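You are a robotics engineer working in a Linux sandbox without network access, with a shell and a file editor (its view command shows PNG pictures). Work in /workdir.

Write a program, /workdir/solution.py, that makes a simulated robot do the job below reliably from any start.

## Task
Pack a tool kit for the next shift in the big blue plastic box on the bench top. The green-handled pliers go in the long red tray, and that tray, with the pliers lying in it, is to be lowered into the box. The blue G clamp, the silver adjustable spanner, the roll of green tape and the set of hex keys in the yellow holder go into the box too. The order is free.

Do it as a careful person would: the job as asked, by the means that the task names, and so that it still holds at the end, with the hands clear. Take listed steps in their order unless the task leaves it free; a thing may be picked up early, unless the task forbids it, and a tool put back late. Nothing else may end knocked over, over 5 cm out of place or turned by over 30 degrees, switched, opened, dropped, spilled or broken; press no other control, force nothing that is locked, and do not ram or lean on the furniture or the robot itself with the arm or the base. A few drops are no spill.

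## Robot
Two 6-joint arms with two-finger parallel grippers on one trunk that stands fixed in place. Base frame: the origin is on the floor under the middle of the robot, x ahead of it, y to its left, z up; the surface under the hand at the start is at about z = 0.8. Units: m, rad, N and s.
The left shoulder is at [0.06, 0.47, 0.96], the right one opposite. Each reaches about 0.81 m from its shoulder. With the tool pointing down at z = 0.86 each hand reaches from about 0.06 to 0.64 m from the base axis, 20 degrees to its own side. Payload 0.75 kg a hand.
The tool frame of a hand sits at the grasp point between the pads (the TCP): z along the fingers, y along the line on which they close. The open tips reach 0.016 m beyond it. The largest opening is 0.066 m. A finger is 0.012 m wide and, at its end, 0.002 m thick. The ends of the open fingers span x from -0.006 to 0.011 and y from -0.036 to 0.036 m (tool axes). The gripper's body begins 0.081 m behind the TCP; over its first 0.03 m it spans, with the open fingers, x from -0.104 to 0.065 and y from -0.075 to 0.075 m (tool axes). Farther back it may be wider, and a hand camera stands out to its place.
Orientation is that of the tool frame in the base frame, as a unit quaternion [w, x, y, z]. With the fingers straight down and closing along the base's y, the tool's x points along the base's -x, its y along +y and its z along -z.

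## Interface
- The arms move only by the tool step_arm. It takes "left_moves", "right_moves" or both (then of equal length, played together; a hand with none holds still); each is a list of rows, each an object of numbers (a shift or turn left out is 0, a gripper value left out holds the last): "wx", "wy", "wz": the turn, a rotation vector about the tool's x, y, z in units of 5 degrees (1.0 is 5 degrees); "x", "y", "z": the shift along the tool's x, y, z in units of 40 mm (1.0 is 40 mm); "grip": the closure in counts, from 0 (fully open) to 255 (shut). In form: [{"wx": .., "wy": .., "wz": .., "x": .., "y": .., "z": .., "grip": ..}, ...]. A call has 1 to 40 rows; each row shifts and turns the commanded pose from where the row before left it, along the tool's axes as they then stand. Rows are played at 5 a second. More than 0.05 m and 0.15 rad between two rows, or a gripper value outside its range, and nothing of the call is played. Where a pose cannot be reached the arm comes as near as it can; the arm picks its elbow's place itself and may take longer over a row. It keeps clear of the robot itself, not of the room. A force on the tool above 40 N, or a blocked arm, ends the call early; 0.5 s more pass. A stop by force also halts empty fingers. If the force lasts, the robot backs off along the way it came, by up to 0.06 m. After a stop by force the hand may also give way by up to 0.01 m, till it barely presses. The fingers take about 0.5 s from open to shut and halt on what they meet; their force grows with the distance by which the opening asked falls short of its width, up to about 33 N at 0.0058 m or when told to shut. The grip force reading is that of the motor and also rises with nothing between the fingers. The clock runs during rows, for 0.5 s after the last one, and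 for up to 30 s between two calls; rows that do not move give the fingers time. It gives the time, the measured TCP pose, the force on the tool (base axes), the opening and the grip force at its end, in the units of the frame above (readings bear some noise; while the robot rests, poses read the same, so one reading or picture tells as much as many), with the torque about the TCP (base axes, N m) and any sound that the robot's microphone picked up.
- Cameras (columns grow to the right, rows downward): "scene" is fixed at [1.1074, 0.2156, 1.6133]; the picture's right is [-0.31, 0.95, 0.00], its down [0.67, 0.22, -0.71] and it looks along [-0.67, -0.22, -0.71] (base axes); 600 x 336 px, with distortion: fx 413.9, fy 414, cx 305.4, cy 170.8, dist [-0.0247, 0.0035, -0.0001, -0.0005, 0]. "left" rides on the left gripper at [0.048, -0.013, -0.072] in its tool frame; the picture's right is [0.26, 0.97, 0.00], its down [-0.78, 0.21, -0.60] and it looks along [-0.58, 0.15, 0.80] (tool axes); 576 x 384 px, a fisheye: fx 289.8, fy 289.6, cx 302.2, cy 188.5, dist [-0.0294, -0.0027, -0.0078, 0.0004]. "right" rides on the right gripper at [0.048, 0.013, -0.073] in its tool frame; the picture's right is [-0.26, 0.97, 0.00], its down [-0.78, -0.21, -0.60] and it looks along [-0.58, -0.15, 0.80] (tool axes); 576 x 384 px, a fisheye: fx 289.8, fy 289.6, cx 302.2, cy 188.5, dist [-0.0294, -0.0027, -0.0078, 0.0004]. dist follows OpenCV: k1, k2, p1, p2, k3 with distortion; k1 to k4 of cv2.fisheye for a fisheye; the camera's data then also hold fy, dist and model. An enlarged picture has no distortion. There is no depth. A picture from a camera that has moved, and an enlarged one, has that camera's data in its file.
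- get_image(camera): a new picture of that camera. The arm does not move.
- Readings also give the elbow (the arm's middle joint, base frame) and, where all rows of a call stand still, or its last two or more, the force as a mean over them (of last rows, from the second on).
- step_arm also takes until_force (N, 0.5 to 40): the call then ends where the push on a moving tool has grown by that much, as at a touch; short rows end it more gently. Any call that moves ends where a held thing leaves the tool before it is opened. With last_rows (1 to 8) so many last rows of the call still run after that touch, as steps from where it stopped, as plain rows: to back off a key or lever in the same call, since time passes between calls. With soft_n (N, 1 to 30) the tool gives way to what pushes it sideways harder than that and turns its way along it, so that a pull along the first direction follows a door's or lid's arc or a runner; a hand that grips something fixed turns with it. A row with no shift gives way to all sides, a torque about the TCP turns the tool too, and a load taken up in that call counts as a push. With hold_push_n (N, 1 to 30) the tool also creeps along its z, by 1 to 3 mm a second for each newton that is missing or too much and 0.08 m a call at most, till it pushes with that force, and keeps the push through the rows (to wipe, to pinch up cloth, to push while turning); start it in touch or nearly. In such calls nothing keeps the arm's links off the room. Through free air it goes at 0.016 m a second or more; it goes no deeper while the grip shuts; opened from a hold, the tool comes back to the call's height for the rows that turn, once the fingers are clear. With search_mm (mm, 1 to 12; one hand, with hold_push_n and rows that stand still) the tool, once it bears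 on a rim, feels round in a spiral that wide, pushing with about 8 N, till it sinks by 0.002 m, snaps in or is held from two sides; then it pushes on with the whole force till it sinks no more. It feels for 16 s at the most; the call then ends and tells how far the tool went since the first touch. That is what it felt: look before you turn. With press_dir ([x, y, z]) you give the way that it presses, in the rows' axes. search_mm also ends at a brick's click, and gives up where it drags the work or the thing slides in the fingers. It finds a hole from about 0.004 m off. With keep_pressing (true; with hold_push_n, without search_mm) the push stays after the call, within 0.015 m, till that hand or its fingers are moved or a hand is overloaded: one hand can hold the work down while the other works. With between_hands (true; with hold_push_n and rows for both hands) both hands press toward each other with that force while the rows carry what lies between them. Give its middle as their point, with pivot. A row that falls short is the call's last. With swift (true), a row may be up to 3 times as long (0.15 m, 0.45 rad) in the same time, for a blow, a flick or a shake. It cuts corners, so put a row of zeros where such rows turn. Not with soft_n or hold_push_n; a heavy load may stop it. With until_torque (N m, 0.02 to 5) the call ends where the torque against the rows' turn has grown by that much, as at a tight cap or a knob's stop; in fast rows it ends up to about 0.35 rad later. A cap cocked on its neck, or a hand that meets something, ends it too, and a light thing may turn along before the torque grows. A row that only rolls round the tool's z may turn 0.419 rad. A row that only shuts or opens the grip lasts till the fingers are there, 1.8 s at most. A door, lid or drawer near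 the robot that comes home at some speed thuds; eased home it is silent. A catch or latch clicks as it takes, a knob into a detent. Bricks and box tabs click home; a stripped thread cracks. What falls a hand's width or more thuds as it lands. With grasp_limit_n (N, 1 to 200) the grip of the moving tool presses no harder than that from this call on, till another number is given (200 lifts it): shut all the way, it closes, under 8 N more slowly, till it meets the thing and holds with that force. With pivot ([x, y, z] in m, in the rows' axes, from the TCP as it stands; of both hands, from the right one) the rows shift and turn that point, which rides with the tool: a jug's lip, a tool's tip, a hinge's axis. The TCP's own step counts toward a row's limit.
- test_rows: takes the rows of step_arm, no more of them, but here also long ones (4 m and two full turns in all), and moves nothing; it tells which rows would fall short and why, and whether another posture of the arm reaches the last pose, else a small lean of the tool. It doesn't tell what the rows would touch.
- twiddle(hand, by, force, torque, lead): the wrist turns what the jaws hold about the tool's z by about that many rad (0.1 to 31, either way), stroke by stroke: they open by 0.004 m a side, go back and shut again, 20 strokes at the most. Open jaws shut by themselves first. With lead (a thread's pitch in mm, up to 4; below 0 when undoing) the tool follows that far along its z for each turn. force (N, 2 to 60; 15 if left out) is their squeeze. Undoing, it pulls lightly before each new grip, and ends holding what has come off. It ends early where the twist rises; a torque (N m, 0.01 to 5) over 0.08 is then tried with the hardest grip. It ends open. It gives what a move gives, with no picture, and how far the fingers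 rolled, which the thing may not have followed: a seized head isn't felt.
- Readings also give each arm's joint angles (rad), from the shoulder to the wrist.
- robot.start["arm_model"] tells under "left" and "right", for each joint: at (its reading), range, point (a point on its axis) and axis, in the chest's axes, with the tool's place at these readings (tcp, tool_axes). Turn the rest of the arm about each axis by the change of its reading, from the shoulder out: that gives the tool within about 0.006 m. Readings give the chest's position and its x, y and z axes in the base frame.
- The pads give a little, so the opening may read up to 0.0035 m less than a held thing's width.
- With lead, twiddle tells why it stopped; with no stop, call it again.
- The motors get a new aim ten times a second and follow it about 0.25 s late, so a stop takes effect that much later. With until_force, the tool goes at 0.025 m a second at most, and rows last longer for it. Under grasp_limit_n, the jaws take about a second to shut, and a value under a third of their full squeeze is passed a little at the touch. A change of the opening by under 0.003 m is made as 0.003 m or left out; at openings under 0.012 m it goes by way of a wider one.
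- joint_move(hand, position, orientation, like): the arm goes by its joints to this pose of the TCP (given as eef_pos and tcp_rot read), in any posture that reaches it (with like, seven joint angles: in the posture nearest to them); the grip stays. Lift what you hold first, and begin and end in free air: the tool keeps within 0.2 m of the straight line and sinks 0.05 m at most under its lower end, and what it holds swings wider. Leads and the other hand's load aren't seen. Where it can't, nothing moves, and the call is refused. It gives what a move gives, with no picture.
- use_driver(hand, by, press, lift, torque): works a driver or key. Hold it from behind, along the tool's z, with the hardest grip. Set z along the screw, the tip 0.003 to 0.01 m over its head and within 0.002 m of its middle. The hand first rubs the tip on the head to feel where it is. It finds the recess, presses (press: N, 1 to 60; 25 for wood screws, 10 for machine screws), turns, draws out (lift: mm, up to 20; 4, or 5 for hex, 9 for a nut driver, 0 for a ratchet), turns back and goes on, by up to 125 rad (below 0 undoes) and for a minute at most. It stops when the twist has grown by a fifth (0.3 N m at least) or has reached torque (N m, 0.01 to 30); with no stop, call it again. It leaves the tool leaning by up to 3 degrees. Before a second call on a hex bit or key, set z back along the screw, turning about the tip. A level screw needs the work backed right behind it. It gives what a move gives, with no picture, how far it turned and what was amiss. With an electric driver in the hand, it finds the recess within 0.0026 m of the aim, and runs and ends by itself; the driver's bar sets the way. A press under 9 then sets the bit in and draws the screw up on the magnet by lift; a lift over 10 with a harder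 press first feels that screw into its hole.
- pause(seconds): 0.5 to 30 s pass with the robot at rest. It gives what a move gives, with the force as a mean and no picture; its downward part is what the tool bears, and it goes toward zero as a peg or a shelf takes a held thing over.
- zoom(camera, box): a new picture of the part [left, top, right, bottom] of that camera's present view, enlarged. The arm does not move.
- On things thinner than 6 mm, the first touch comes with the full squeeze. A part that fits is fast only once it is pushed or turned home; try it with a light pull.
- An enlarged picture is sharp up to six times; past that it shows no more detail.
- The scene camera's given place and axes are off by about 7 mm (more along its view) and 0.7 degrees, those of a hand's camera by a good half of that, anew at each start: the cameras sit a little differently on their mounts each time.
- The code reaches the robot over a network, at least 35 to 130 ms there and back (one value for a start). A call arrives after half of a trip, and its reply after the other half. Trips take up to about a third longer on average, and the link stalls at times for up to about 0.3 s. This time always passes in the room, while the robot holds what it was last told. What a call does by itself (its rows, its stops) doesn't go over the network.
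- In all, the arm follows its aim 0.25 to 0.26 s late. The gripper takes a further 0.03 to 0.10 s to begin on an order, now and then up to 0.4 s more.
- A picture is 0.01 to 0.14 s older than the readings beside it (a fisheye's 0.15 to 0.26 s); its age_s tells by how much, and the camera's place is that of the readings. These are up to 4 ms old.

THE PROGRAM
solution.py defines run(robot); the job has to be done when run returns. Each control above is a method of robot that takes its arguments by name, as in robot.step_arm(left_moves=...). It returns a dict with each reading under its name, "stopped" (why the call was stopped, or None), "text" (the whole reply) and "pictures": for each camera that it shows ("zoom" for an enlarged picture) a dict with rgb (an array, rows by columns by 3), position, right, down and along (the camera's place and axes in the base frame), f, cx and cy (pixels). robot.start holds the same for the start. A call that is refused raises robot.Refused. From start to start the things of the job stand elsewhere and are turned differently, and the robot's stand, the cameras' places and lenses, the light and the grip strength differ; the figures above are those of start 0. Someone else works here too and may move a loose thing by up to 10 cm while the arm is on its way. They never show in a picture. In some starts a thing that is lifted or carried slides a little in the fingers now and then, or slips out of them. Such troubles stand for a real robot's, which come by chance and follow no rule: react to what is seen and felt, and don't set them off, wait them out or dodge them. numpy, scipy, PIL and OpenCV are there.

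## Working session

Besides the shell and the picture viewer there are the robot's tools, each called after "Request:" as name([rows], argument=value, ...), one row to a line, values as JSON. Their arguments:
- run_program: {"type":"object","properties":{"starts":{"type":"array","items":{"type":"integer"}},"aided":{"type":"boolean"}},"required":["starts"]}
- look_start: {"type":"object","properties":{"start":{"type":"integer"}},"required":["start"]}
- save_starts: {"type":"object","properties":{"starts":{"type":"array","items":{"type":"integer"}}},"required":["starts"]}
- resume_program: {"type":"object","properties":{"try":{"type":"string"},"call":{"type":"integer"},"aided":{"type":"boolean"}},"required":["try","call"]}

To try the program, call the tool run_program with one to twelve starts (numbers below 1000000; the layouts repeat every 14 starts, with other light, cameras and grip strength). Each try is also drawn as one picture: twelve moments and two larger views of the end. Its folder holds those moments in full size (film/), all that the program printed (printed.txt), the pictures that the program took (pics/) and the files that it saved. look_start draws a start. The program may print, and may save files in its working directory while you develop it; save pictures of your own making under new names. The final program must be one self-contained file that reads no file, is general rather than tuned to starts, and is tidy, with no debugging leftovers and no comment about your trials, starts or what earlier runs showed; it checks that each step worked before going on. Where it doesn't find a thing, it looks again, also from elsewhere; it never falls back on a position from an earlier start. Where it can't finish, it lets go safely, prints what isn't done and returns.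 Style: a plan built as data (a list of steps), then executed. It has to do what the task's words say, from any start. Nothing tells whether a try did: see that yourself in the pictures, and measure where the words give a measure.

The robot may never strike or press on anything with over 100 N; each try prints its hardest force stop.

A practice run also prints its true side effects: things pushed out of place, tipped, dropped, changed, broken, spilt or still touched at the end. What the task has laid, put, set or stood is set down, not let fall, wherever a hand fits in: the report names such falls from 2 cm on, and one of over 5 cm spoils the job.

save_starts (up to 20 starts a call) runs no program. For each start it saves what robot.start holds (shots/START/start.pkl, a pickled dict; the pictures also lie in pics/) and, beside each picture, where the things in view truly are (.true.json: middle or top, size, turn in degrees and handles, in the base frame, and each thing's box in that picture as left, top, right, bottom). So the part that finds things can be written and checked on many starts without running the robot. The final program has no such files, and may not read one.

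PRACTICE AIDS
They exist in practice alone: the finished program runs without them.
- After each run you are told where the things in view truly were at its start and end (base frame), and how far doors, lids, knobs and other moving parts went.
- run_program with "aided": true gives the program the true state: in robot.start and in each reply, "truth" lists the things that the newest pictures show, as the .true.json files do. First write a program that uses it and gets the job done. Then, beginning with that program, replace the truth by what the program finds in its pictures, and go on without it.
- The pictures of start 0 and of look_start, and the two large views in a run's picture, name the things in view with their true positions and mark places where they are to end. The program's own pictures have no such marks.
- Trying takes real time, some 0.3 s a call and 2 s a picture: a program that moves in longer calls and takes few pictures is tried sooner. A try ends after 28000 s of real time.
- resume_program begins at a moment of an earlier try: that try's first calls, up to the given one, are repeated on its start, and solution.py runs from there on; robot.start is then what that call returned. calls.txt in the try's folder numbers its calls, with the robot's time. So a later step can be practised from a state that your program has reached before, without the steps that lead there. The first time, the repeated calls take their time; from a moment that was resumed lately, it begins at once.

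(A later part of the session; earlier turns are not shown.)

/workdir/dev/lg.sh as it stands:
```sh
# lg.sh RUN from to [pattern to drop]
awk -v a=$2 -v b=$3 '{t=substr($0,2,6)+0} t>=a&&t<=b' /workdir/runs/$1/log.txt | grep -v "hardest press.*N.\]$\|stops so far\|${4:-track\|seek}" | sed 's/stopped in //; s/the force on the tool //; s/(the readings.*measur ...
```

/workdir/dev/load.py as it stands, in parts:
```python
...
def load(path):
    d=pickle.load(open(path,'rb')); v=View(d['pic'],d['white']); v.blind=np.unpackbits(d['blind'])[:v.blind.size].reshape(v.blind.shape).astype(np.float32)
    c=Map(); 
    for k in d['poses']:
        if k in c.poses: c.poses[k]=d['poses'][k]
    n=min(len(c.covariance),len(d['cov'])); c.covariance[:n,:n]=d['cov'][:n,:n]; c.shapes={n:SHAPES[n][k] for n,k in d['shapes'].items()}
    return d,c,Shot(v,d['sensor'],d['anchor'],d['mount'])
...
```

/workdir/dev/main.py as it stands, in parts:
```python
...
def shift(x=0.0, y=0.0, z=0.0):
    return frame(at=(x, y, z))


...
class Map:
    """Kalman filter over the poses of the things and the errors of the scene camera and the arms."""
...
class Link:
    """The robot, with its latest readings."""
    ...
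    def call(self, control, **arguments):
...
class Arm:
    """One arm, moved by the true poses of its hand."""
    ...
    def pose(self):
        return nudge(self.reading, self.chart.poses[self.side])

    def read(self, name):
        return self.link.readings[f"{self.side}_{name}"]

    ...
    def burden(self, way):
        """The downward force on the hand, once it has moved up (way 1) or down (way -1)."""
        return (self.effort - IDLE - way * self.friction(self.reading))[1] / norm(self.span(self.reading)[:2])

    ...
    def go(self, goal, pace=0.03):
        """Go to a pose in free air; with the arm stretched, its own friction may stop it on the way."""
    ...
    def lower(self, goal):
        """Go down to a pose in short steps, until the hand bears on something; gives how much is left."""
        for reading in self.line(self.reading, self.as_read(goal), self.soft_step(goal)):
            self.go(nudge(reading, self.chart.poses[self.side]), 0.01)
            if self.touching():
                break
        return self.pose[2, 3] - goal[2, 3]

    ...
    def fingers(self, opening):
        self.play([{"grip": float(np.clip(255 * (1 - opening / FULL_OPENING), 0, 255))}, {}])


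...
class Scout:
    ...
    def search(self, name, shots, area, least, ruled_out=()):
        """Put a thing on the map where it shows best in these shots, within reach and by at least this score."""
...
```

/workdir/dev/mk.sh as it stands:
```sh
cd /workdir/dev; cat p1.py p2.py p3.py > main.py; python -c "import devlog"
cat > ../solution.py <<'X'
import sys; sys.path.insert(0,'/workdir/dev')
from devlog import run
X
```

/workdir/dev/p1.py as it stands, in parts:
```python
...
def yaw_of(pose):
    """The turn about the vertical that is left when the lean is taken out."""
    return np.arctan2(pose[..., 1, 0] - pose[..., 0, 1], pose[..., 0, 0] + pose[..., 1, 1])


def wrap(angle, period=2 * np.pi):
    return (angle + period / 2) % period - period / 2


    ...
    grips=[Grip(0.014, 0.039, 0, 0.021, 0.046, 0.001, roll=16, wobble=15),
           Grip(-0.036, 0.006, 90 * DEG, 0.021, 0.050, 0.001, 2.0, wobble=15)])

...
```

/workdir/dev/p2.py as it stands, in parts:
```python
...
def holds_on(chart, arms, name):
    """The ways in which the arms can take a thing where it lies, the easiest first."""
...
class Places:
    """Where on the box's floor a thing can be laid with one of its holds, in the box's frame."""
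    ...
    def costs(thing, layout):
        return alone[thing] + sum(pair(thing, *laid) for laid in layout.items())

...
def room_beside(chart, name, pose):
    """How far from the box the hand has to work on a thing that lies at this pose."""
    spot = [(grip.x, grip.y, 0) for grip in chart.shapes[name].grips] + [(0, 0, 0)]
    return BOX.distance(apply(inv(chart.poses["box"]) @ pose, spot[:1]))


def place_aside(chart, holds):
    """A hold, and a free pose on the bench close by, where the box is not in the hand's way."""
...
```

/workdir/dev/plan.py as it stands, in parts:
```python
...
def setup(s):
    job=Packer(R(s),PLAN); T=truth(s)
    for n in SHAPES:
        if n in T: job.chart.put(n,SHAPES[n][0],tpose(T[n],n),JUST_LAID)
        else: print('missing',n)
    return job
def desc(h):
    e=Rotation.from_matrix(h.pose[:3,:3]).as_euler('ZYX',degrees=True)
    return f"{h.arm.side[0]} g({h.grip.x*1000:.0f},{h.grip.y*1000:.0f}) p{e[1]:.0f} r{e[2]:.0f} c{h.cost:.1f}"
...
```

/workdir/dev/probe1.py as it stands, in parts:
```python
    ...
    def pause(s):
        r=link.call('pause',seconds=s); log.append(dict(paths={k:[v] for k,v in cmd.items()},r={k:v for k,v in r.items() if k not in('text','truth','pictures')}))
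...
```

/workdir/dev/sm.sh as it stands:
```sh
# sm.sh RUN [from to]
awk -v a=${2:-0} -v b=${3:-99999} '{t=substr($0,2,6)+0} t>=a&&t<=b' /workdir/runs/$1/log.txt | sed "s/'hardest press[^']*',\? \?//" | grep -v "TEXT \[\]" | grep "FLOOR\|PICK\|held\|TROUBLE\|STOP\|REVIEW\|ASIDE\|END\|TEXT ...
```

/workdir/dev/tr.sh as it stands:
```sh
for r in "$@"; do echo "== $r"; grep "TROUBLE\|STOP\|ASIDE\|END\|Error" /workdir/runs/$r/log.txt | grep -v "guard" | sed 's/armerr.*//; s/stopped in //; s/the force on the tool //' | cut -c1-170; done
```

```bash
cd /workdir/dev; cat > w3.py <<'E'
import sys,re,glob,os
import numpy as np
rows=[]
for f in sorted(glob.glob('../runs/0[12][0-9]_*/log.txt')):
    run=f.split('/')[2]
    if run[:3]<sys.argv[1]: continue
    cur=None
    for l in open(f):
        m=re.search(r'PICK (.*) (left|right) cost \S+ hand \((\S+) (\S+) (\S+) \| (\S+) (\S+) yaw (\S+)\)',l)
        if m: cur=dict(run=run,name=m.group(1),hand=[round(float(v)) for v in m.groups()[2:]],w=[],on=False,slip='',pos=[]); rows.append(cur); continue
        if not cur: continue
        if 'grip 255' in l: cur['on']=True; cur['t0']=float(l[1:7]); cur['gf']=l.split('gf')[1].strip()
        elif re.search(r' grip \d+',l) and cur['on']: cur['on']=False
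        if cur['on']:
            m=re.search(r' w (\S+)',l)
            if m and '#' in l: cur['w'].append(float(m.group(1)))
            if 'slipped' in l: cur['slip']='SLIP@%.0fs'%(float(l[1:7])-cur['t0']); cur['on']=False
for r in rows:
    w=r['w']
    if not w: continue
    loss=w[0]-min(w)
    if (len(sys.argv)>2 and r['name']==sys.argv[2]) or (len(sys.argv)==2 and r['name']!='clamp' and (r['slip'] or loss>1.5)):
        short=[w[0]]+[b for a,b in zip(w,w[1:]) if abs(a-b)>.25]
        print(r['run'][:3]+r['run'][9:].rjust(3),r['name'][:5],*r['hand'],'|',*short[:8],r['slip'])
from collections import Counter
print(Counter(r['name'] for r in rows if r['w']))
E
python w3.py 015 clamp | sort -k4,4n -k8,8n; python w3.py 017
```

```text
019  3 clamp -38 11 20 7 -38 -87 | 22.0 20.9 
020 13 clamp -38 11 20 7 -38 -87 | 22.0 20.9 20.0 19.2 18.3 18.8 SLIP@37s
021 17 clamp -38 11 20 7 -38 -87 | 21.8 SLIP@2s
021 22 clamp -38 11 20 7 -38 -87 | 22.2 21.0 11.8 SLIP@11s
020 13 clamp -38 8 21 8 -25 -88 | 21.7 20.9 
021 18 clamp -38 4 21 -8 -25 88 | 21.6 20.8 
021 24 clamp -38 3 19 8 0 -90 | 21.1 
021 24 clamp -38 3 19 8 0 -90 | 21.3 20.9 
021 15 clamp -38 0 19 8 18 -91 | 21.8 20.7 
019  4 clamp -36 1 18 0 -38 90 | 21.7 20.9 21.6 
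020  2 clamp -36 1 18 0 -38 90 | 21.8 
020  8 clamp -36 11 18 0 -38 -90 | 22.4 21.1 SLIP@7s
021 13 clamp -36 11 18 0 -38 -90 | 22.4 21.1 17.9 SLIP@11s
021 18 clamp -36 1 18 0 -38 90 | 21.6 SLIP@8s
017  4 clamp -36 2 19 0 -32 90 | 21.7 
020 11 clamp -36 7 19 0 -18 -90 | 21.8 20.9 
019  1 clamp -36 1 17 0 10 -90 | 21.2 18.4 18.0 18.4 
019  5 clamp -36 1 17 0 10 -90 | 21.9 20.9 17.7 18.2 18.9 19.6 
019  6 clamp -36 1 17 0 10 -90 | 21.3 19.4 19.0 
021 19 clamp -36 1 17 0 10 -90 | 21.7 21.0 
020  9 clamp -36 14 16 0 25 90 | 22.0 20.9 21.2 
019 10 clamp -34 1 20 7 -38 93 | 21.7 
020 11 clamp -34 -3 17 -7 32 -88 | 22.1 21.8 SLIP@6s
020  8 clamp 5 39 16 0 32 180 | 21.8 20.8 21.4 
021 17 clamp 5 37 18 -7 32 -178 | 21.3 
020 13 clamp 9 39 18 0 -38 0 | 21.6 
020 13 clamp 9 41 20 -7 -38 -3 | 21.4 20.4 
020 13 clamp 9 41 20 -7 -38 -3 | 21.4 20.6 
020 13 clamp 9 41 20 -7 -38 -3 | 21.4 20.6 20.9 
020 13 clamp 9 41 20 -7 -38 -3 | 21.6 20.6 20.9 
017  3 clamp 9 39 17 0 10 180 | 21.3 
015  2 clamp 10 36 21 14 -32 5 | 20.6 
020 12 clamp 10 39 19 0 -32 0 | 21.6 
021 23 clamp 11 39 17 0 0 180 | 21.5 
020  0 clamp 12 39 19 0 -25 0 | 21.5 
015  7 clamp 13 44 22 24 -10 -178 | 20.7 SLIP@2s
017  2 clamp 13 39 18 0 -10 180 | 21.4 20.6 21.3 
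015  7 clamp 15 39 18 0 -18 180 | 21.5 
017  7 clamp 15 39 19 0 -18 180 | 21.5 
020  7 clamp 15 39 19 0 -18 180 | 21.5 
Counter({'spanner': 60, 'clamp': 40, 'tray': 39, 'hex keys': 32, 'pliers': 29, 'tape': 29})
017  2 tray 25 31 18 0 32 0 | 2.0 SLIP@7s
017  2 tray 10 33 18 -7 32 2 | 2.0 SLIP@7s
017  2 hex k 4 2 22 7 -32 -178 | 36.6 SLIP@5s
017  3 spann 4 4 22 -15 -25 -4 | 20.1 SLIP@1s
017  4 hex k -2 6 28 -28 -26 -7 | 43.8 36.5 
017  7 tray 25 -33 19 -8 18 -179 | 2.0 SLIP@2s
017  7 tray 24 31 21 0 -32 180 | 2.0 SLIP@2s
019  1 tape 7 -22 21 -7 -38 27 | 16.4 15.2 14.8 
020  2 tape -15 19 20 0 -32 30 | 15.5 13.9 
020  9 spann 7 1 19 0 -18 180 | 20.9 SLIP@8s
021 15 plier 7 0 19 0 0 180 | 47.3 SLIP@2s
021 15 hex k 23 3 26 -15 -25 -4 | 37.4 37.1 SLIP@7s
021 19 tape -23 9 20 0 -32 60 | 16.4 13.3 
021 24 hex k -30 3 25 -14 -38 -6 | 36.5 SLIP@2s
Counter({'tray': 37, 'clamp': 37, 'hex keys': 31, 'spanner': 29, 'pliers': 27, 'tape': 27})
```

```bash
cd /workdir/dev; sed -i 's/Grip(-0.036, 0.006, 90 \* DEG, 0.021, 0.050, 0.001, 2.0, wobble=15)/Grip(-0.036, 0.006, 90 * DEG, 0.021, 0.050, 0.001, 60.0, wobble=15)/' p1.py; sh mk.sh; sed -i 's/+(f" T{place_in_box.total:.0f}" if step.holder==.box. else ..)//' plan2.py; cat plan2.py; (python plan2.py 0 1 2 3 4 5 6 > pl_a.txt 2>&1 &); python plan2.py 7 8 9 10 11 12 13 > pl_b.txt 2>&1; sleep 20; cat pl_a.txt pl_b.txt | tr '|' '\n' | grep -i "clam\|hex\|^[0-9]" | cut -c1-120
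```

```text
from plan import *
ims=[]; import os; ASIDE=os.environ.get("ASIDE")
for s in (map(int,sys.argv[1:]) if sys.argv[1:] else range(14)):
    job=setup(s); c=job.chart; out=[]; t=time.process_time()
    for step in PLAN:
        try:
            for n in ([step.holder] if step.holder=='tray' else ['clamp'] if step.thing=='tray' and ASIDE else []):
                if room_beside(c,n,c.poses[n])<ROOM:
                    h,P=place_aside(c,holds_on(c,job.arms,n)); out.append(f'ASIDE {n} {desc(h)} {((P-c.poses[n])[:2,3]*1000).round()} {np.degrees(wrap(yaw_of(P)-yaw_of(c.poses[n]))):.0f}'); c.poses[n]=P
            hold,seat=job.choose(step,holds_on(c,job.arms,step.thing),job.later_places(step))
        except Trouble as e: out.append(str(e)); continue
        new=c.poses[step.holder]@flat(*seat[:2,3],yaw_of(seat),.003 if step.holder=='tray' else .005)
        P=new@hold.pose
        gap=BOX.distance(apply(inv(c.poses['box'])@P,hand_points(hold.grip.width+.012)),step.holder=='box')
        out.append(f"{step.thing[:4]}: {desc(hold)} L{norm(hold.arm.span(c.poses[step.thing]@hold.pose))*1000:.0f}/{norm(hold.arm.span(shift(z=.14)@P))*1000:.0f} b{gap*1000:.0f}")
        if step.carrying: c.poses['pliers']=new@inv(c.poses['tray'])@c.poses['pliers']
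        c.poses[step.thing]=new; job.made.add(step)
    print(s,' | '.join(out),all(map(job.done,PLAN)),'%.0fs'%(time.process_time()-t))
    im=np.full((300,240,3),255,np.uint8)
    for n in c.shapes:
        for part in c.shapes[n].parts:
            p=hull(apply(shift(*-c.poses['box'][:3,3])@c.poses[n],part)); cv2.polylines(im,[np.c_[120-p[:,1]*650,150-p[:,0]*650].astype(np.int32)],True,(0,0,0))
    ims.append(im)
tile(ims,7,f't{sys.argv[1]}.png')
0 plie: l g(10,0) p-18 r0 c0.6 L280/532 b25 
 clam: r g(14,39) p-25 r0 c2.3 L330/573 b37 
 hex : l g(25,0) p-32 r0 c1.4 L483/568 b23 
1 ASIDE tray l g(10,31) p0 r0 c0.2 [96. 36.] 30 
 clam: r g(-36,6) p-25 r-0 c60.7 L388/582 b14 
 hex : l g(25,0) p-25 r-16 c13.3 L572/527 b20 
2 plie: l g(10,0) p0 r0 c0.0 L303/470 b80 
 clam: r g(14,39) p-10 r0 c2.6 L502/553 b27 
 hex : l g(25,0) p-38 r0 c3.0 L563/567 b40 
3 plie: l g(10,0) p-10 r0 c0.3 L396/434 b22 
 clam: r g(14,39) p32 r0 c0.7 L540/561 b25 
 hex : l g(0,0) p-38 r0 c0.8 L526/564 b21 
4 plie: l g(10,0) p0 r0 c0.0 L365/480 b27 
 clam: r g(-36,6) p-38 r8 c63.1 L317/569 b18 
 hex : l g(25,0) p-44 r-8 c5.5 L538/585 b13 
5 plie: l g(10,0) p18 r0 c0.5 L420/359 b23 
 clam: r g(-36,6) p10 r8 c61.8 L299/559 b17 
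 hex : l g(0,0) p-32 r0 c0.6 L454/559 b28 
6 ASIDE tray l g(0,31) p-10 r0 c0.1 [-0. 36.] 0 
 clam: r g(14,39) p-18 r8 c3.8 L356/552 b20 
 hex : l g(25,0) p-32 r8 c3.8 L566/532 b18 
7 plie: l g(10,0) p10 r0 c0.7 L284/434 b46 
 clam: r g(14,39) p-18 r0 c0.2 L274/555 b27 
 hex : l g(-25,0) p-25 r8 c2.2 L441/524 b24 
8 plie: l g(10,0) p-10 r0 c0.2 L304/440 b72 
 clam: r g(14,39) p0 r0 c0.0 L490/555 b27 
 hex : l g(0,0) p-32 r0 c0.5 L501/541 b30 
9 ASIDE tray l g(0,-31) p0 r0 c0.2 [-60.  48.] -30 
 clam: r g(14,39) p0 r0 c0.0 L338/540 b25 
 hex : l g(0,0) p-10 r0 c0.1 L441/505 b43 
10 ASIDE tray l g(0,-31) p0 r0 c0.0 [-0. 24.] 0 
 clam: r g(-36,6) p-32 r-8 c62.5 L342/583 b9 
 hex : l g(-25,0) p-32 r-16 c10.3 L520/564 b14 
11 plie: l g(10,0) p0 r0 c0.5 L323/464 b86 
 clam: r g(-36,6) p32 r-8 c61.7 L331/551 b40 
 hex : l g(25,0) p-38 r8 c3.3 L553/560 b22 
12 plie: l g(10,0) p0 r0 c0.0 L452/482 b46 
 clam: r g(14,39) p-32 r0 c1.5 L317/562 b37 
 hex : l g(0,0) p-38 r-8 c4.4 L570/572 b17 
13 ASIDE tray l g(0,31) p-10 r0 c0.9 [-72.  48.] -30 
 clam: r g(14,39) p-10 r0 c0.1 L407/544 b17 
 hex : l g(0,0) p-38 r0 c1.1 L550/554 b17 
```

```bash
cd /workdir/dev; cat plan.py | head -30; cat > w4.py <<'E'
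from plan import *
for s in map(int,sys.argv[1:]):
    job=setup(s); c=job.chart
    hs=holds_on(c,job.arms,'clamp'); sp=[h for h in hs if h.grip.yaw==0]; sd=[h for h in hs if h.grip.yaw!=0]
    print(s,'spine room %.0f'%(1000*room_beside(c,'clamp',c.poses['clamp'])),len(sp),[desc(h) for h in sp[:4]],'| side',[desc(h) for h in sd[:2]])
    if sp:
        P=Places(c,sp); print('    places',len(P.costs),P.costs.min() if len(P.costs) else None)
    try:
        h,P=place_aside(c,hs); print('    ASIDE',desc(h),((P-c.poses['clamp'])[:2,3]*1000).round(),np.degrees(wrap(yaw_of(P)-yaw_of(c.poses['clamp']))).round())
    except Trouble as e: print(e)
E
python w4.py 1 4 5 10 11 6
```

```text
from load import *
import json,sys,time
NAMES={'parts tote':'box','pin tray':'tray','pliers':'pliers','g clamp':'clamp','adjustable spanner':'spanner','insulating tape':'tape','hex key set':'hex keys'}
def truth(s):
    T={}
    for k in (s,s+14,s+28):
        for f in glob.glob(f'../shots/{k}/pics/*.true.json'):
            d=json.load(open(f))
            for t in (d if isinstance(d,list) else d['things']):
                if t['name'] in NAMES: T.setdefault(NAMES[t['name']],t)
    return T
class R:
    Refused=KeyError
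    def __init__(s,k): s.start=pickle.load(open(f'../shots/{k}/start.pkl','rb'))
def setup(s):
    job=Packer(R(s),PLAN); T=truth(s)
    for n in SHAPES:
        if n in T: job.chart.put(n,SHAPES[n][0],tpose(T[n],n),JUST_LAID)
        else: print('missing',n)
    return job
def desc(h):
    e=Rotation.from_matrix(h.pose[:3,:3]).as_euler('ZYX',degrees=True)
    return f"{h.arm.side[0]} g({h.grip.x*1000:.0f},{h.grip.y*1000:.0f}) p{e[1]:.0f} r{e[2]:.0f} c{h.cost:.1f}"
if __name__=='__main__':
  for s in range(14):
    job=setup(s); c=job.chart; out=[]
    for n in SHAPES:
        if n=='box' or n not in c.shapes: continue
        hs=holds_on(c,job.arms,n)
        if not hs: out.append(n+': NONE'); continue
1 spine room 40 0 [] | side ['r g(-36,6) p-25 r-0 c60.7', 'r g(-36,6) p18 r0 c60.8']
    ASIDE r g(-36,6) p-25 r-0 c60.7 [ 12. -60.] -30.0
4 spine room 39 0 [] | side ['r g(-36,6) p-25 r-0 c60.6', 'r g(-36,6) p-18 r0 c61.0']
    ASIDE r g(-36,6) p-25 r-0 c60.6 [  0. -72.] -15.0
5 spine room 54 0 [] | side ['r g(-36,6) p18 r0 c60.7', 'r g(-36,6) p10 r0 c60.7']
    ASIDE r g(-36,6) p25 r0 c60.7 [ -0. -60.] 0.0
10 spine room 51 0 [] | side ['r g(-36,6) p10 r0 c60.5', 'r g(-36,6) p18 r0 c60.6']
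    ASIDE r g(-36,6) p18 r0 c60.6 [ -0. -60.] 0.0
11 spine room 53 0 [] | side ['r g(-36,6) p10 r0 c60.3', 'r g(-36,6) p18 r0 c60.3']
    ASIDE r g(-36,6) p18 r0 c60.3 [-36. -48.] -15.0
6 spine room 64 4 ['r g(14,39) p-18 r8 c3.8', 'r g(14,39) p-25 r16 c8.5', 'r g(14,39) p-18 r16 c8.7', 'r g(14,39) p-10 r16 c9.3'] | side ['r g(-36,6) p10 r0 c60.2', 'r g(-36,6) p0 r0 c60.2']
    places 369 4.642670105131169
    ASIDE r g(14,39) p-18 r8 c3.8 [-24. -48.] -15.0
```

```bash
cd /workdir/dev; sh tr.sh 021_start15 021_start24 021_start18 | cut -c1-110; f=../runs/021_start22/log.txt; n=$(grep -n "CHOSE tape" $f | tail -1 | cut -d: -f1); sed -n "$n,+60p" $f | grep -v "track [bpsh]\|track tray\|seek" | cut -c1-160 | sed -n '9,22p'; sh sm.sh 021_start15 80 260 | cut -c1-120
```

```text
== 021_start15
[  44.0] ASIDE tray
[ 154.3] TROUBLE the pliers slipped out of the fingers
[ 313.4] TROUBLE the pliers did not stay in the tray
[ 460.9]    #309 r2 F [-3  0  5] w 30.3 STOP row 1 (right hand): passed its limit at 45 N (the readings are fr
[ 637.6] TROUBLE the hex keys slipped out of the fingers
[ 811.5] END cpu 117 calls 543 views 99
== 021_start24
[  43.4] ASIDE tray
[  64.8] TROUBLE the tray is no longer where it was
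[ 384.7]    #270 r14 F [-18 -25 -12] w 20.9 STOP row 5 (right hand): passed its limit at 40 N (the readings ar
[ 386.1]    #271 r13 F [-16 -23 -10] w 20.9 STOP row 4 (right hand): passed its limit at 40 N (the readings ar
[ 387.6]    #272 r12 F [-12 -17  -9] w 20.9 STOP row 5 (right hand): passed its limit at 40 N (the readings ar
[ 389.0]    #273 r12 F [-15 -21  -8] w 20.9 STOP row 5 (right hand): passed its limit at 40 N (the readings ar
[ 390.5]    #274 r14 F [-14 -20  -8] w 20.9 STOP row 5 (right hand): passed its limit at 40 N (the readings ar
[ 392.0]    #275 r17 F [-17 -21  -7] w 20.9 STOP row 5 (right hand): passed its limit at 40 N (the readings ar
[ 392.0] TROUBLE the right arm was stopped: row 5 (right hand): passed its limit at 40 N (the readings are fro
[ 393.4]    #276 r10 F [-14 -19  -7] w 20.9 STOP row 5 (right hand): passed its limit at 40 N (the readings ar
[ 559.9] TROUBLE the hex keys slipped out of the fingers
[ 716.1] END cpu 74 calls 497 views 90
== 021_start18
[ 357.8] TROUBLE the clamp slipped out of the fingers
[ 433.3]    #302 r4 F [3 3 0] w 20.8 STOP row 4 (right hand): passed its limit at 40 N (the readings are from 
[ 435.9]    #304 r4 F [-7 -9 -2] w 20.8 STOP row 4 (right hand): passed its limit at 40 N (the readings are fr
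[ 438.6]    #306 r4 F [-6 -8 -3] w 20.8 STOP row 4 (right hand): passed its limit at 40 N (the readings are fr
[ 441.2]    #308 r4 F [-1 -1 -2] w 20.8 STOP row 4 (right hand): passed its limit at 40 N (the readings are fr
[ 645.5] END cpu 66 calls 437 views 82
[ 552.7]    #370 r5 F [4 5 5] w 15.0 -> (582.6 -29.5 901.7 | -0.1 -43.0 yaw 33.2) miss [-0.4 -0.1 -0.7] 0.2 L557 b0.9/-11.0
[ 554.3]    #371 r4 F [5 6 6] w 15.0 -> (582.0 -29.2 881.5 | 0.0 -43.3 yaw 33.3) miss [ 0.   0.6 -1.5] 0.2 L554 b0.6/-11.3
[ 555.4]   v85 held 1.00/0.47 in hand (-15.5 22.4 -21.4 | 0.6 40.6 yaw 2.5) world (572.0 -8.1 852.8 | -1.0 -2.5 yaw 35.5)
[ 557.3]    TEXT ['the right wrist leant on something, up to 4 N']
[ 557.3]    #374 r4 F [4 4 7] w 14.9 -> (581.5 -29.0 862.5 | 0.2 -43.2 yaw 33.4) miss [1.2 1.5 7.3] 0.7 L552 b-0.6/-12.5
[ 558.9]    TEXT ['the right wrist leant on something, up to 12 N']
[ 558.9]    #375 r5 F [ 5  9 11] w 14.9 -> (581.5 -29.2 846.1 | 0.1 -43.2 yaw 33.5) miss [-2.   8.4 15.5] 2.1 L550 b-5.0/-16.9
[ 560.0]   v86 held 0.74/0.47 in hand (-15.3 21.7 -22.0 | -0.6 41.2 yaw 2.7) world (570.8 0.1 835.0 | -1.9 -3.8 yaw 35.8)
[ 562.3]    #378 r2 F [9 9 2] w 26.9 grip 151 gf 0.0
[ 562.3]    TEXT ["right hand out of reach, approached as far as the arm can: row 1 (row 1: the arm can't take that pose from this posture; short by 0.0 m and 0
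[ 564.3]    TEXT ['the right wrist leant on something, up to 11 N']
[ 564.3]    #379 r7 F [ 5  6 -6] w 26.9 -> (579.2 -20.7 901.2 | 0.6 -45.0 yaw 33.9) miss [ -1.5 -10.4 -30.8] 0.4 L542 b11.7/-0.2
[ 565.3]   v87 right track tape 0.95/0.81 ok (569.2 0.2 805.5 | 0.1 -0.2 yaw 33.8) err [-1.8  0.2  1.5] yaw 0.0
[ 568.5]    #382 r10 F [-3 -3 -9] w 26.9 -> (577.7 -34.0 978.0 | 0.3 -44.9 yaw 34.6) miss [ 1.3 -2.4 -0.7] 0.5 L560 b12.0/0.1
[ 80.4] v16 held 1.00/0.15 in hand (-14.2 -30.4 -22.2 | -3.1 -0.5 yaw 179.5) w -2.9 -0.5 yaw 171.5)
[ 100.4] PICK pliers left cost 0.00 hand (7.0 0.0 19.0 | 0.0 0.0 yaw 180.0) 
[ 148.5] FLOOR dz -0.6 b -4.8
[ 152.1] #98 l2 F [0 0 5] w 47.3 grip 255 gf 27.1
[ 154.3] TEXT ['row 6 (left hand): the held thing left the tool
[ 154.3] TROUBLE the pliers slipped out of the fingers
[ 161.9] PICK pliers left cost 0.52 hand (10.9 -0.0 20.7 | 0.0 -18.0 yaw 180.0) 
[ 211.0] FLOOR dz -1.5 b -8.1
[ 214.0] #147 l2 F [ 2 0 -5] w 47.3 grip 255 gf 27.0
[ 217.3] v26 held 0.91/0.85 in hand (1.4 0.2 -24.0 | -1.4 -19.7 yaw -178.7) w -0.6 -1.1 yaw -179.6)
[ 224.8] v28 held 0.90/0.87 in hand (1.6 0.2 -24.4 | -0.9 -20.2 yaw -178.5) w -0.9 -13.3 yaw -158.2)
[ 237.4] v29 held 0.90/0.87 in hand (1.9 0.4 -24.9 | -1.6 -20.8 yaw -178.9) w -1.1 -13.4 yaw -159.2)
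[ 243.9] v30 held 0.90/0.87 in hand (1.7 0.2 -24.5 | -1.1 -21.4 yaw -178.6) w -0.5 -13.7 yaw -157.5)
[ 249.5] v31 held 0.90/0.85 in hand (1.9 0.2 -23.6 | -1.6 -17.5 yaw -178.8) w -1.0 -9.9 yaw -157.7)
```

```bash
cd /workdir/dev; sh lg.sh 021_start24 378 402 "track\|TEXT" | sed 's/passed its limit//' | cut -c1-165; echo; sh lg.sh 021_start15 249 314 "track box\|track [hc]\|track tape\|track spa\|TEXT" | grep -v "\] *#.* l[0-9]* F.*-> " | cut -c1-150 | head -40; echo; sh lg.sh 021_start15 456 466 "track" | cut -c1-165
```

```text
[ 381.3]    #266 r33 F [-18 -26 -14] w 20.9 -> (362.4 29.8 993.9 | 16.4 5.3 yaw -0.9) miss [-0.2  0.3  6.9] 0.8 L588 b4.2/-7.7
[ 382.6]   v53 held 0.81/0.50 in hand (4.5 28.6 -34.2 | -2.6 23.8 yaw 90.6) world (364.8 67.5 976.1 | 1.7 7.0 yaw 90.3)
[ 384.7]    #270 r14 F [-18 -25 -12] w 20.9 STOP row 5:  at 40 N  -> (362.3 27.8 991.7 | 23.7 2.9 yaw -0.7) miss [ -0.2   5.2 -13.5] 9.2 L582 b3.8/-8.2
[ 386.1]    #271 r13 F [-16 -23 -10] w 20.9 STOP row 4:  at 40 N  -> (362.3 27.8 991.7 | 23.7 2.9 yaw -0.7) miss [ -0.2   3.5 -33.3] 9.8 L576 b4.8/-7.2
[ 387.6]    #272 r12 F [-12 -17  -9] w 20.9 STOP row 5:  at 40 N  -> (362.3 27.8 991.7 | 23.7 2.9 yaw -0.7) miss [ -0.4   1.2 -51.9] 10.6 L571 b7.0/-4.9
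[ 389.0]    #273 r12 F [-15 -21  -8] w 20.9 STOP row 5:  at 40 N  -> (362.3 27.8 991.7 | 23.7 2.9 yaw -0.7) miss [ -2.1  -0.2 -59.6] 10.9 L568 b4.8/-7.1
[ 390.5]    #274 r14 F [-14 -20  -8] w 20.9 STOP row 5:  at 40 N  -> (362.3 27.8 991.7 | 23.7 2.9 yaw -0.7) miss [ -2.5  -2.8 -63. ] 10.9 L565 b5.1/-6.9
[ 392.0]    #275 r17 F [-17 -21  -7] w 20.9 STOP row 5:  at 40 N  -> (362.3 27.8 991.7 | 23.7 2.9 yaw -0.7) miss [ -3.5  -4.6 -69.1] 11.5 L563 b3.7/-8.3
[ 392.0] TROUBLE the right arm was stopped: row 5:  at 40 N 
[ 393.4]    #276 r10 F [-14 -19  -7] w 20.9 STOP row 5:  at 40 N  -> (340.7 -1.6 997.9 | 13.0 7.0 yaw -1.7) miss [ 13.5  17.5 -76.5] 1.9 L561 b5.1/-6.9
[ 396.9]    #277 r14 F [11 15 -5] w 20.9 -> (340.7 -1.6 997.9 | 13.0 7.0 yaw -1.7) miss [-0.5 -0.6  2.2] 0.6 L558 b19.9/7.7
[ 401.7]    #278 r21 F [15 14 -3] w 20.9 -> (364.9 -198.2 1008.2 | 7.8 -0.5 yaw -80.0) miss [-1.7  1.5  0.2] 0.3 L452 b20.9/7.7

[ 249.5]   v31 held 0.90/0.85 in hand (1.9 0.2 -23.6 | -1.6 -17.5 yaw -178.8) world (512.3 397.3 819.4 | -1.0 -9.9 yaw -157.7)
[ 250.8]    #177 l2 F [-2  0  4] w 51.3 grip 57 gf 0.2
[ 254.1]   v32 left track tray 0.06/0.79 FAIL (500.5 393.3 801.2 | -0.1 0.4 yaw -157.3) err [ 4.5 -6.7  1.2] yaw -7.3
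[ 254.1]   v32 left seek tray ['0.80/0.50@[480. 403.]', '0.48/0.79@[549. 442.]', '0.42/0.87@[557. 448.]']
[ 254.1]   v32 adopt tray (481.3 404.4 811.4 | 1.5 -2.2 yaw 31.1) err [-14.7   4.4  11.4] yaw 1.1
[ 254.1]   v32 left track pliers 0.17/0.65 FAIL (470.4 398.6 813.9 | 1.7 -2.6 yaw 30.7) err [-30.8 -14.8   4.7] yaw 176.7
[ 254.1]   v32 left seek pliers ['0.68/0.67@[500. 420.]', '0.66/0.59@[560. 469.]', '0.64/0.74@[519. 423.]']
[ 261.2]    #182 l2 F [  1   0 -11] w 66.0 grip 0 gf 0.1
[ 261.2] FIND pliers cpu 51
[ 264.3]   v33 left track tray 0.10/0.94 FAIL (481.3 404.4 811.4 | 1.5 -2.2 yaw 31.1) err [ 81.3 -28.6 -72.6] yaw 10.1
[ 264.3]   v33 left seek tray ['0.70/0.41@[609. 555.]', '0.44/0.69@[445. 511.]', '0.41/0.92@[474. 459.]']
[ 264.3]   v33 left track pliers 0.11/1.00 FAIL (470.4 398.6 813.9 | 1.7 -2.6 yaw 30.7) err [ 64.2 -46.8 -94.3] yaw -173.3
[ 264.3]   v33 left seek pliers ['0.33/0.72@[466. 478.]', '0.33/0.79@[465. 481.]', '0.31/0.88@[510. 492.]']
[ 271.6]   v34 left track tray 0.12/1.00 FAIL (480.7 405.2 811.6 | 2.0 -2.3 yaw 31.3) err [ 84.7  22.2 -66.4] yaw -25.7
[ 271.6]   v34 left seek tray ['0.47/0.69@[387. 483.]', '0.40/0.86@[435. 454.]', '0.40/0.86@[435. 454.]']
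[ 271.6]   v34 left track pliers 0.10/0.98 FAIL (470.4 398.6 813.9 | 1.7 -2.6 yaw 30.7) err [ 73.2  -1.8 -88.3] yaw 150.7
[ 271.6]   v34 left seek pliers ['0.50/0.80@[456. 511.]', '0.43/0.78@[451. 498.]', '0.39/0.79@[428. 454.]']
[ 279.6]   v35 left track tray 0.03/0.80 FAIL (480.7 405.5 811.4 | 1.9 -2.3 yaw 31.2) err [ 45.7 -59.5 -65.6] yaw 40.2
[ 279.6]   v35 left seek tray ['0.49/0.70@[516. 509.]', '0.48/0.69@[517. 508.]', '0.47/0.79@[495. 457.]']
[ 279.6]   v35 left track pliers 0.07/0.97 FAIL (470.4 398.6 813.9 | 1.7 -2.6 yaw 30.7) err [ 27.2 -72.8 -87.3] yaw -143.3
[ 279.6]   v35 left seek pliers ['0.44/0.83@[546. 462.]', '0.38/0.65@[514. 462.]', '0.38/0.80@[546. 476.]']
[ 285.7]   v36 scene seek pliers ['0.25/1.00@[ 705. -155.]', '0.25/1.00@[ 705. -156.]', '0.24/1.00@[ 715. -153.]']
[ 285.7]   v37 scene seek pliers ['0.19/1.00@[710. 392.]', '0.18/1.00@[709. 391.]', '0.17/1.00@[708. 394.]']
[ 285.7]   v38 scene seek pliers ['0.87/0.24@[228. 522.]', '0.83/0.23@[249. 521.]', '0.65/0.35@[240. 519.]']
[ 285.7]   v38 adopt pliers (231.1 522.1 800.0 | -0.0 0.0 yaw 60.9) err [-30.3  83.4  -2. ] yaw 174.9
[ 313.4]   v39 left track tray 0.00/0.22 FAIL (480.7 405.5 811.4 | 1.9 -2.3 yaw 31.2) err [217.7  -8.5  11.4] yaw -31.8
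[ 313.4]   v39 left track pliers 0.22/0.82 FAIL (231.1 522.1 800.0 | -0.0 0.0 yaw 60.9) err [-30.3  83.4  -2. ] yaw 174.9
[ 313.4]   v39 left seek pliers ['0.97/0.97@[285. 424.]']
[ 313.4]   v39 adopt pliers (280.7 427.6 800.1 | 0.0 0.0 yaw -114.2) err [ 5.9 -4.3 -2. ] yaw -0.2
[ 313.4] TROUBLE the pliers did not stay in the tray
[ 313.4] FIND tray cpu 86

[ 456.4]    #305 r3 F [2 2 6] w 52.0 -> (456.8 -365.9 842.1 | 0.3 -25.1 yaw -21.1) miss [-0.8 -0.5  0.6] 0.2 L337 b-0.6/-14.4
[ 457.6]    #306 r3 F [-1  0  4] w 52.0 -> (456.7 -366.1 835.3 | 0.2 -25.0 yaw -21.1) miss [-0.5 -0.2 -1.5] 0.6 L337 b0.1/-13.7
[ 458.8]    #307 r3 F [1 3 7] w 52.0 -> (456.7 -366.3 828.5 | 0.1 -25.0 yaw -21.0) miss [ 0.4  0.6 -0.1] 0.2 L337 b-1.0/-14.8
[ 460.0]    #308 r3 F [-5  4 20] w 52.4 -> (456.6 -366.6 821.7 | 0.1 -25.0 yaw -20.9) miss [0.8 0.8 6.4] 0.7 L335 b-13.6/-27.4
[ 460.9]    #309 r2 F [-3  0  5] w 30.3 STOP row 1: passed its limit at 45 N  grip 143 gf 3.2
[ 460.9]   FLOOR dz -10.4 b -18.4
[ 462.1]    #310 r3 F [ 0  1 -7] w 34.7 -> (456.6 -366.6 818.7 | 0.1 -25.0 yaw -20.9) miss [5.3 1.8 6.3] 1.2 L339 b13.4/-0.3
[ 463.4]    #311 r3 F [3 0 5] w 34.3 -> (456.6 -366.6 818.7 | 0.1 -25.0 yaw -20.9) miss [-0.4 -0.5  0.4] 0.4 L335 b0.5/-13.3
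[ 464.6]    #312 r2 F [-2 -2  4] w 20.4 grip 255 gf 26.8
```

```bash
cd /workdir/runs; python - <<'E'
import cv2,numpy as np,pickle
ims=[np.ascontiguousarray(pickle.load(open(f'021_start15/shots/{n:03d}.pkl','rb'))['pic']['rgb'][...,::-1]) for n in (30,31,32,33)]
cv2.imwrite('/workdir/dev/t.png',np.vstack([np.hstack(ims[:2]),np.hstack(ims[2:])]))
for n in (30,31,32,33):
    d=pickle.load(open(f'021_start15/shots/{n:03d}.pkl','rb'))
    print(n,[(k,d['truth'][k]['centre'],d['truth'][k]['yaw'],d['truth'][k]['foot_top_z']) for k in ('tray','pliers')])
E
cd ../dev; sh lg.sh 021_start15 237 262 "track box\|track [hc]\|track tape\|track spa\|seek" | cut -c1-150
```

```text
30 [('tray', [0.501, 0.385, 0.812], 22.0, [0.8, 0.825]), ('pliers', [0.516, 0.398, 0.863], -158.0, [0.834, 0.892])]
31 [('tray', [0.502, 0.385, 0.812], 22.0, [0.8, 0.825]), ('pliers', [0.515, 0.397, 0.825], -159.0, [0.802, 0.848])]
32 [('tray', [0.496, 0.4, 0.832], 30.0, [0.8, 0.865]), ('pliers', [0.505, 0.407, 0.834], -146.0, [0.809, 0.858])]
33 [('tray', [0.4, 0.433, 0.946], 21.0, [0.884, 1.009]), ('pliers', [0.41, 0.439, 0.945], -156.0, [0.908, 0.983])]
[ 237.4]   v29 held 0.90/0.87 in hand (1.9 0.4 -24.9 | -1.6 -20.8 yaw -178.9) world (510.4 395.9 876.2 | -1.1 -13.4 yaw -159.2)
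[ 237.4]   v29 left track tray 1.00/0.17 ok (500.4 392.5 801.2 | -0.1 0.4 yaw -157.8) err [-0.6  7.5  1.2] yaw 0.2
[ 238.9]    #166 l3 F [-17   2  -2] w 47.3 -> (507.8 395.5 900.0 | -0.3 -7.4 yaw 20.9) miss [ 0.7 -1.2 -0.4] 0.2 L469 b2.1/-10.5
[ 240.1]    #167 l3 F [14 -3 -5] w 47.3 -> (507.8 395.5 900.0 | -0.3 -7.4 yaw 20.9) miss [ 0.7 -0.2 -0.9] 0.2 L468 b12.6/-0.0
[ 241.3]    #168 l3 F [-4  0  2] w 47.3 -> (508.2 395.4 889.4 | -0.3 -7.4 yaw 20.8) miss [0.  0.1 1.5] 0.7 L463 b2.1/-10.4
[ 242.8]    #169 l4 F [ 2 -1  5] w 47.3 -> (507.8 395.5 879.6 | -0.3 -7.4 yaw 20.9) miss [0.2 0.2 1.7] 0.4 L462 b1.4/-11.2
[ 243.9]   v30 held 0.90/0.87 in hand (1.7 0.2 -24.5 | -1.1 -21.4 yaw -178.6) world (512.5 397.7 856.9 | -0.5 -13.7 yaw -157.5)
[ 243.9]   v30 left track tray 1.00/0.14 ok (500.5 393.3 801.2 | -0.1 0.4 yaw -157.3) err [-0.5  8.3  1.2] yaw 0.7
[ 245.6]    #172 l4 F [2 0 4] w 47.3 -> (507.9 395.9 868.1 | -0.3 -7.6 yaw 21.1) miss [ 0.2  0.4 -0.2] 0.4 L459 b1.7/-10.8
[ 247.0]    #173 l4 F [2 0 5] w 47.3 -> (507.9 396.2 855.1 | -0.4 -7.5 yaw 21.2) miss [ 1.1  0.4 -0.3] 0.4 L458 b1.8/-10.8
[ 248.4]    #174 l4 F [0 0 5] w 47.3 -> (507.9 396.5 842.2 | -0.4 -7.4 yaw 21.2) miss [-0.2 -1.1  0.6] 0.3 L453 b0.1/-12.5
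[ 249.5]   v31 held 0.90/0.85 in hand (1.9 0.2 -23.6 | -1.6 -17.5 yaw -178.8) world (512.3 397.3 819.4 | -1.0 -9.9 yaw -157.7)
[ 250.8]    #177 l2 F [-2  0  4] w 51.3 grip 57 gf 0.2
[ 253.0]    #178 l8 F [  0   0 -12] w 51.3 -> (507.6 395.5 882.5 | -0.5 -7.6 yaw 21.1) miss [-1.3 -0.1 -3.8] 0.3 L460 b15.0/2.4
[ 254.1]   v32 left track tray 0.06/0.79 FAIL (500.5 393.3 801.2 | -0.1 0.4 yaw -157.3) err [ 4.5 -6.7  1.2] yaw -7.3
[ 254.1]   v32 adopt tray (481.3 404.4 811.4 | 1.5 -2.2 yaw 31.1) err [-14.7   4.4  11.4] yaw 1.1
[ 254.1]   v32 left track pliers 0.17/0.65 FAIL (470.4 398.6 813.9 | 1.7 -2.6 yaw 30.7) err [-30.8 -14.8   4.7] yaw 176.7
[ 259.9]    #181 l9 F [  2   0 -13] w 51.3 -> (506.4 395.3 978.0 | -0.7 -7.6 yaw 21.4) miss [-0.8  0.1 -1.3] 0.4 L495 b15.8/3.2
[ 261.2]    #182 l2 F [  1   0 -11] w 66.0 grip 0 gf 0.1
[ 261.2] FIND pliers cpu 51
```

View /workdir/dev/t.png

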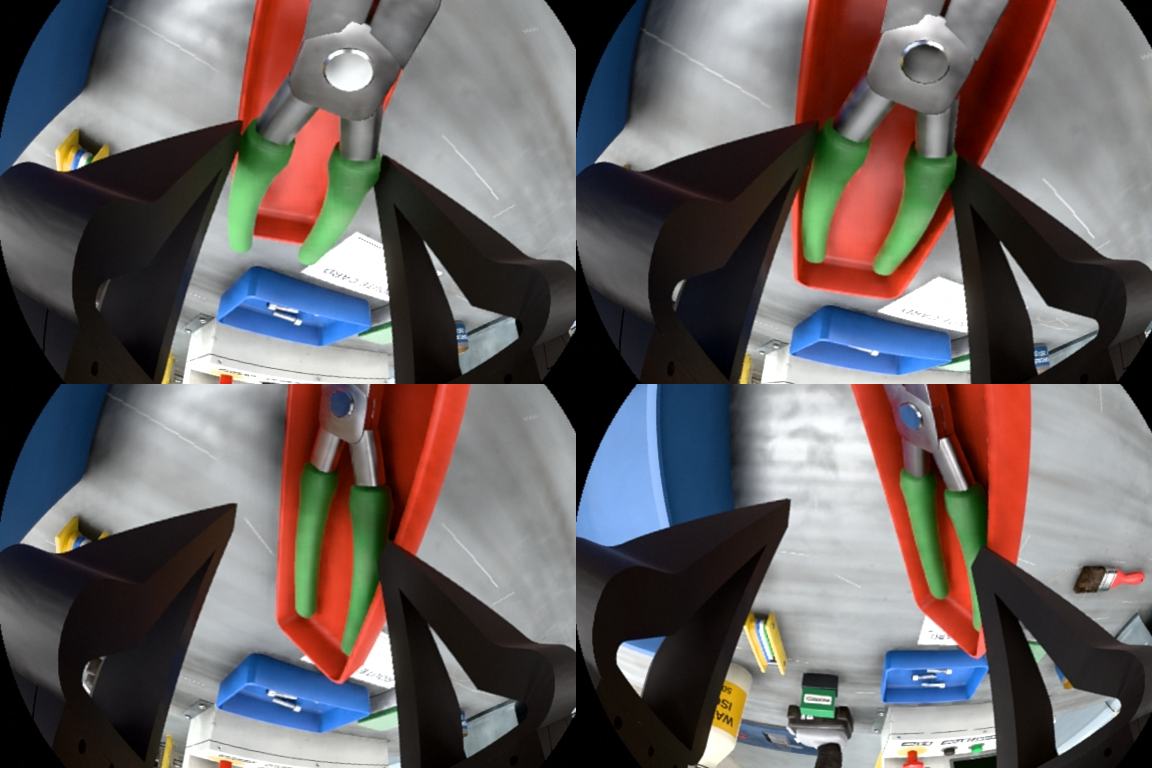

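```bash
cd /workdir; sed -n '174,179p' runs/021_start15/calls.txt; cat > solution.py <<'E'
import numpy as np, cv2
def run(robot):
    ims=[]
    def look(tag,r):
        p=robot.get_image(camera='left'); z=robot.zoom(camera='scene',box=[380,130,520,250])
        t={x['name']:x for x in z['truth']+p['truth']}
        print(tag,np.round(r['left_eef_pos'],4),r['left_width'],r['left_contact_force'],[(k,t[k]['centre'],t[k]['yaw'],t[k]['foot_top_z']) for k in ('pin tray','pliers') if k in t])
        a=p['pictures']['left']['rgb'][20:320,150:500]; b=cv2.resize(z['pictures']['zoom']['rgb'],(350,300))
        ims.append(np.vstack([a,b])[...,::-1])
    look('start',robot.pause(seconds=.5))
    for k,d in enumerate((0.022,0.008,0.01)):
        look(k,robot.step_arm(left_moves=[{'z':-d/.04/3,'x':0}]*3+[{}]*2))
    cv2.imwrite('seq.png',np.hstack(ims))
E
```

```text
174 248.4 s step_arm
175 249.5 s pause
176 249.6 s get_image
177 250.8 s step_arm
178 253.0 s step_arm
179 254.1 s pause
```

Request:
resume_program(try="021_start15", call=177, aided=true)

```text
start 15: the program ran to its end; ended at 258 s after 12 calls; force stops 0; side effects: pin tray is still touched; pin tray does not stay where it was left; pliers does not stay where it was left; picture: runs/022_start15/film.png
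truly, at the start (base frame, m): pliers middle [0.316, 0.437, 0.808], turned 178.0 degrees; pin tray middle [0.404, 0.348, 0.812], turned -8.0 degrees; parts tote middle [0.442, 0.067, 0.86], turned -1.0 degrees; g clamp middle [0.447, -0.216, 0.813], turned -6.0 degrees; adjustable spanner middle [0.461, -0.373, 0.808], turned 157.0 degrees; insulating tape middle [0.702, -0.161, 0.809], turned 83.0 degrees; hex key set middle [0.675, 0.278, 0.814], turned 3.0 degrees
truly, at the end (base frame, m): pliers middle [0.504, 0.398, 0.831], turned -157.0 degrees; pin tray middle [0.494, 0.385, 0.834], turned 24.0 degrees; parts tote middle [0.442, 0.067, 0.86], turned -1.0 degrees; g clamp middle [0.447, -0.216, 0.813], turned -6.0 degrees; adjustable spanner middle [0.461, -0.373, 0.808], turned 157.0 degrees; insulating tape middle [0.702, -0.161, 0.809], turned 83.0 degrees; hex key set middle [0.675, 0.278, 0.814], turned 3.0 degrees; route card middle [0.625, 0.55, 0.801], turned -90.0 degrees; zinc screw middle [0.693, 0.51, 0.809], turned -12.0 degrees; screw tray middle [0.725, 0.52, 0.817], turned -88.0 degrees; pre-inked stamp middle [0.762, 0.35, 0.834], turned -90.0 degrees; zinc screw middle [0.757, 0.53, 0.809], turned 168.0 degrees; cleaning pad middle [0.68, 0.65, 0.816]; oil bottle middle [0.782, 0.19, 0.904], turned -90.0 degrees; oil bottle cap middle [0.782, 0.19, 1.003], turned -90.0 degrees; grease brush middle [0.525, 0.78, 0.807], turned -85.0 degrees
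start [0.5099 0.3923 0.84  ] 0.0513 [-2.5, 0.5, 4.9] [('pin tray', [0.503, 0.382, 0.812], 23.0, [0.8, 0.825]), ('pliers', [0.514, 0.395, 0.812], -158.0, [0.802, 0.821])]
0 [0.5025 0.3944 0.8414] 0.051 [2.8, 0.4, -10.4] [('pin tray', [0.496, 0.384, 0.818], 23.0, [0.8, 0.837]), ('pliers', [0.507, 0.397, 0.816], -158.0, [0.803, 0.829])]
1 [0.5001 0.395  0.8462] 0.051 [1.3, -0.7, -12.6] [('pin tray', [0.494, 0.385, 0.823], 24.0, [0.803, 0.844]), ('pliers', [0.504, 0.398, 0.821], -157.0, [0.807, 0.836])]
2 [0.4999 0.395  0.8566] 0.051 [-0.1, -0.8, -13.3] [('pin tray', [0.493, 0.385, 0.834], 24.0, [0.813, 0.854]), ('pliers', [0.504, 0.398, 0.831], -157.0, [0.817, 0.846])]
```

View /workdir/runs/022_start15/seq.png

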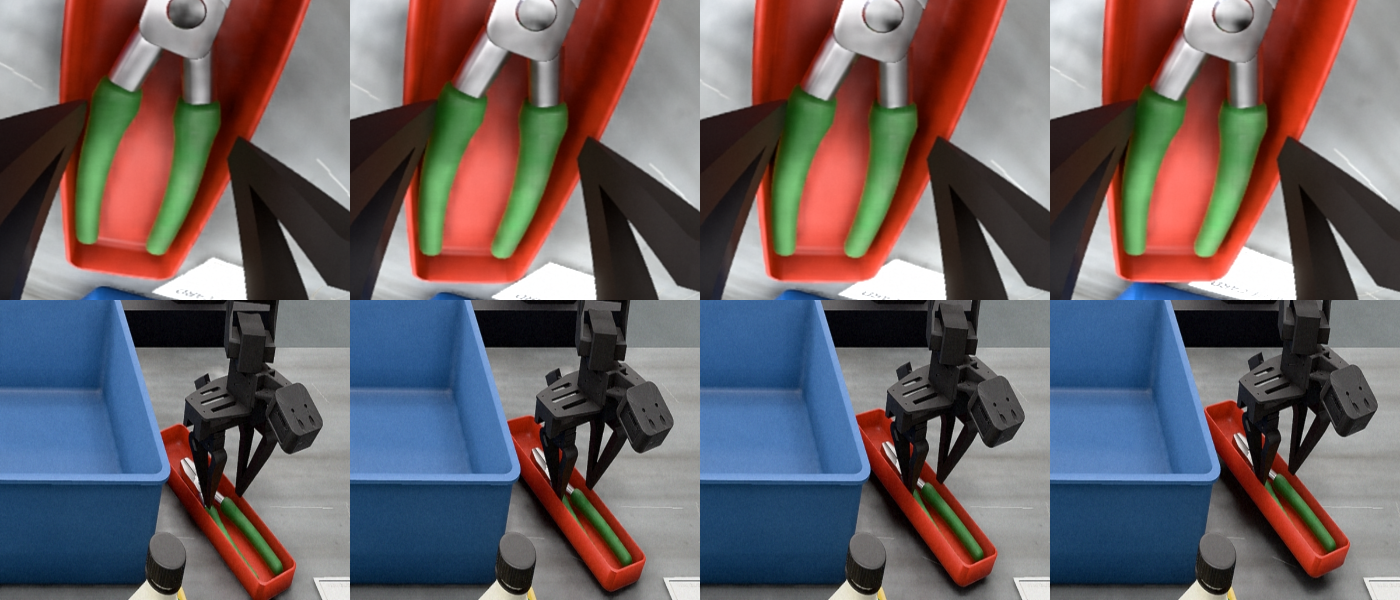

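```bash
cd /workdir; cat > solution.py <<'E'
import sys,pickle; sys.path.insert(0,'/workdir/dev')
from main import *
def run(robot):
    link=Link(robot); now=robot.start
    link.readings={**pickle.load(open('/workdir/shots/15/start.pkl','rb'))}
    chart=Map(); arm=Arm('left',link,chart); link.call('pause',seconds=.5)
    def look(tag):
        p=robot.get_image(camera='left'); t={x['name']:x for x in p['truth']}
        print(tag,np.round(arm.pose[:3,3],4),arm.read('width'),arm.read('gripper_force'),'b %.1f/%.1f'%(arm.burden(-1),arm.burden(1)),[(t[k]['centre'],t[k]['yaw'],t[k]['foot_top_z']) for k in ('pin tray',) if k in t])
        return t['pin tray']['foot_top_z'][1]>.83
    rest=arm.pose
    def lifted(tag):
        arm.go(shift(z=.02)@rest,.008); return look(tag)
    if not lifted('plain'): return
    for tag in sys_order:
        arm.lower(rest)
        if tag=='wide': arm.fingers(.066)
        if tag=='narrow': arm.fingers(.040)
        if tag=='press': arm.go(shift(z=-.004)@rest,.01)
        if tag=='pinch': arm.fingers(0); look('  shut'); arm.fingers(.02)
        look('  '+tag+' down')
        if not lifted(tag): return
        arm.lower(rest); arm.fingers(.0513)
sys_order=['narrow','press','wide','pinch']
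E
```

```text
(no output)
```

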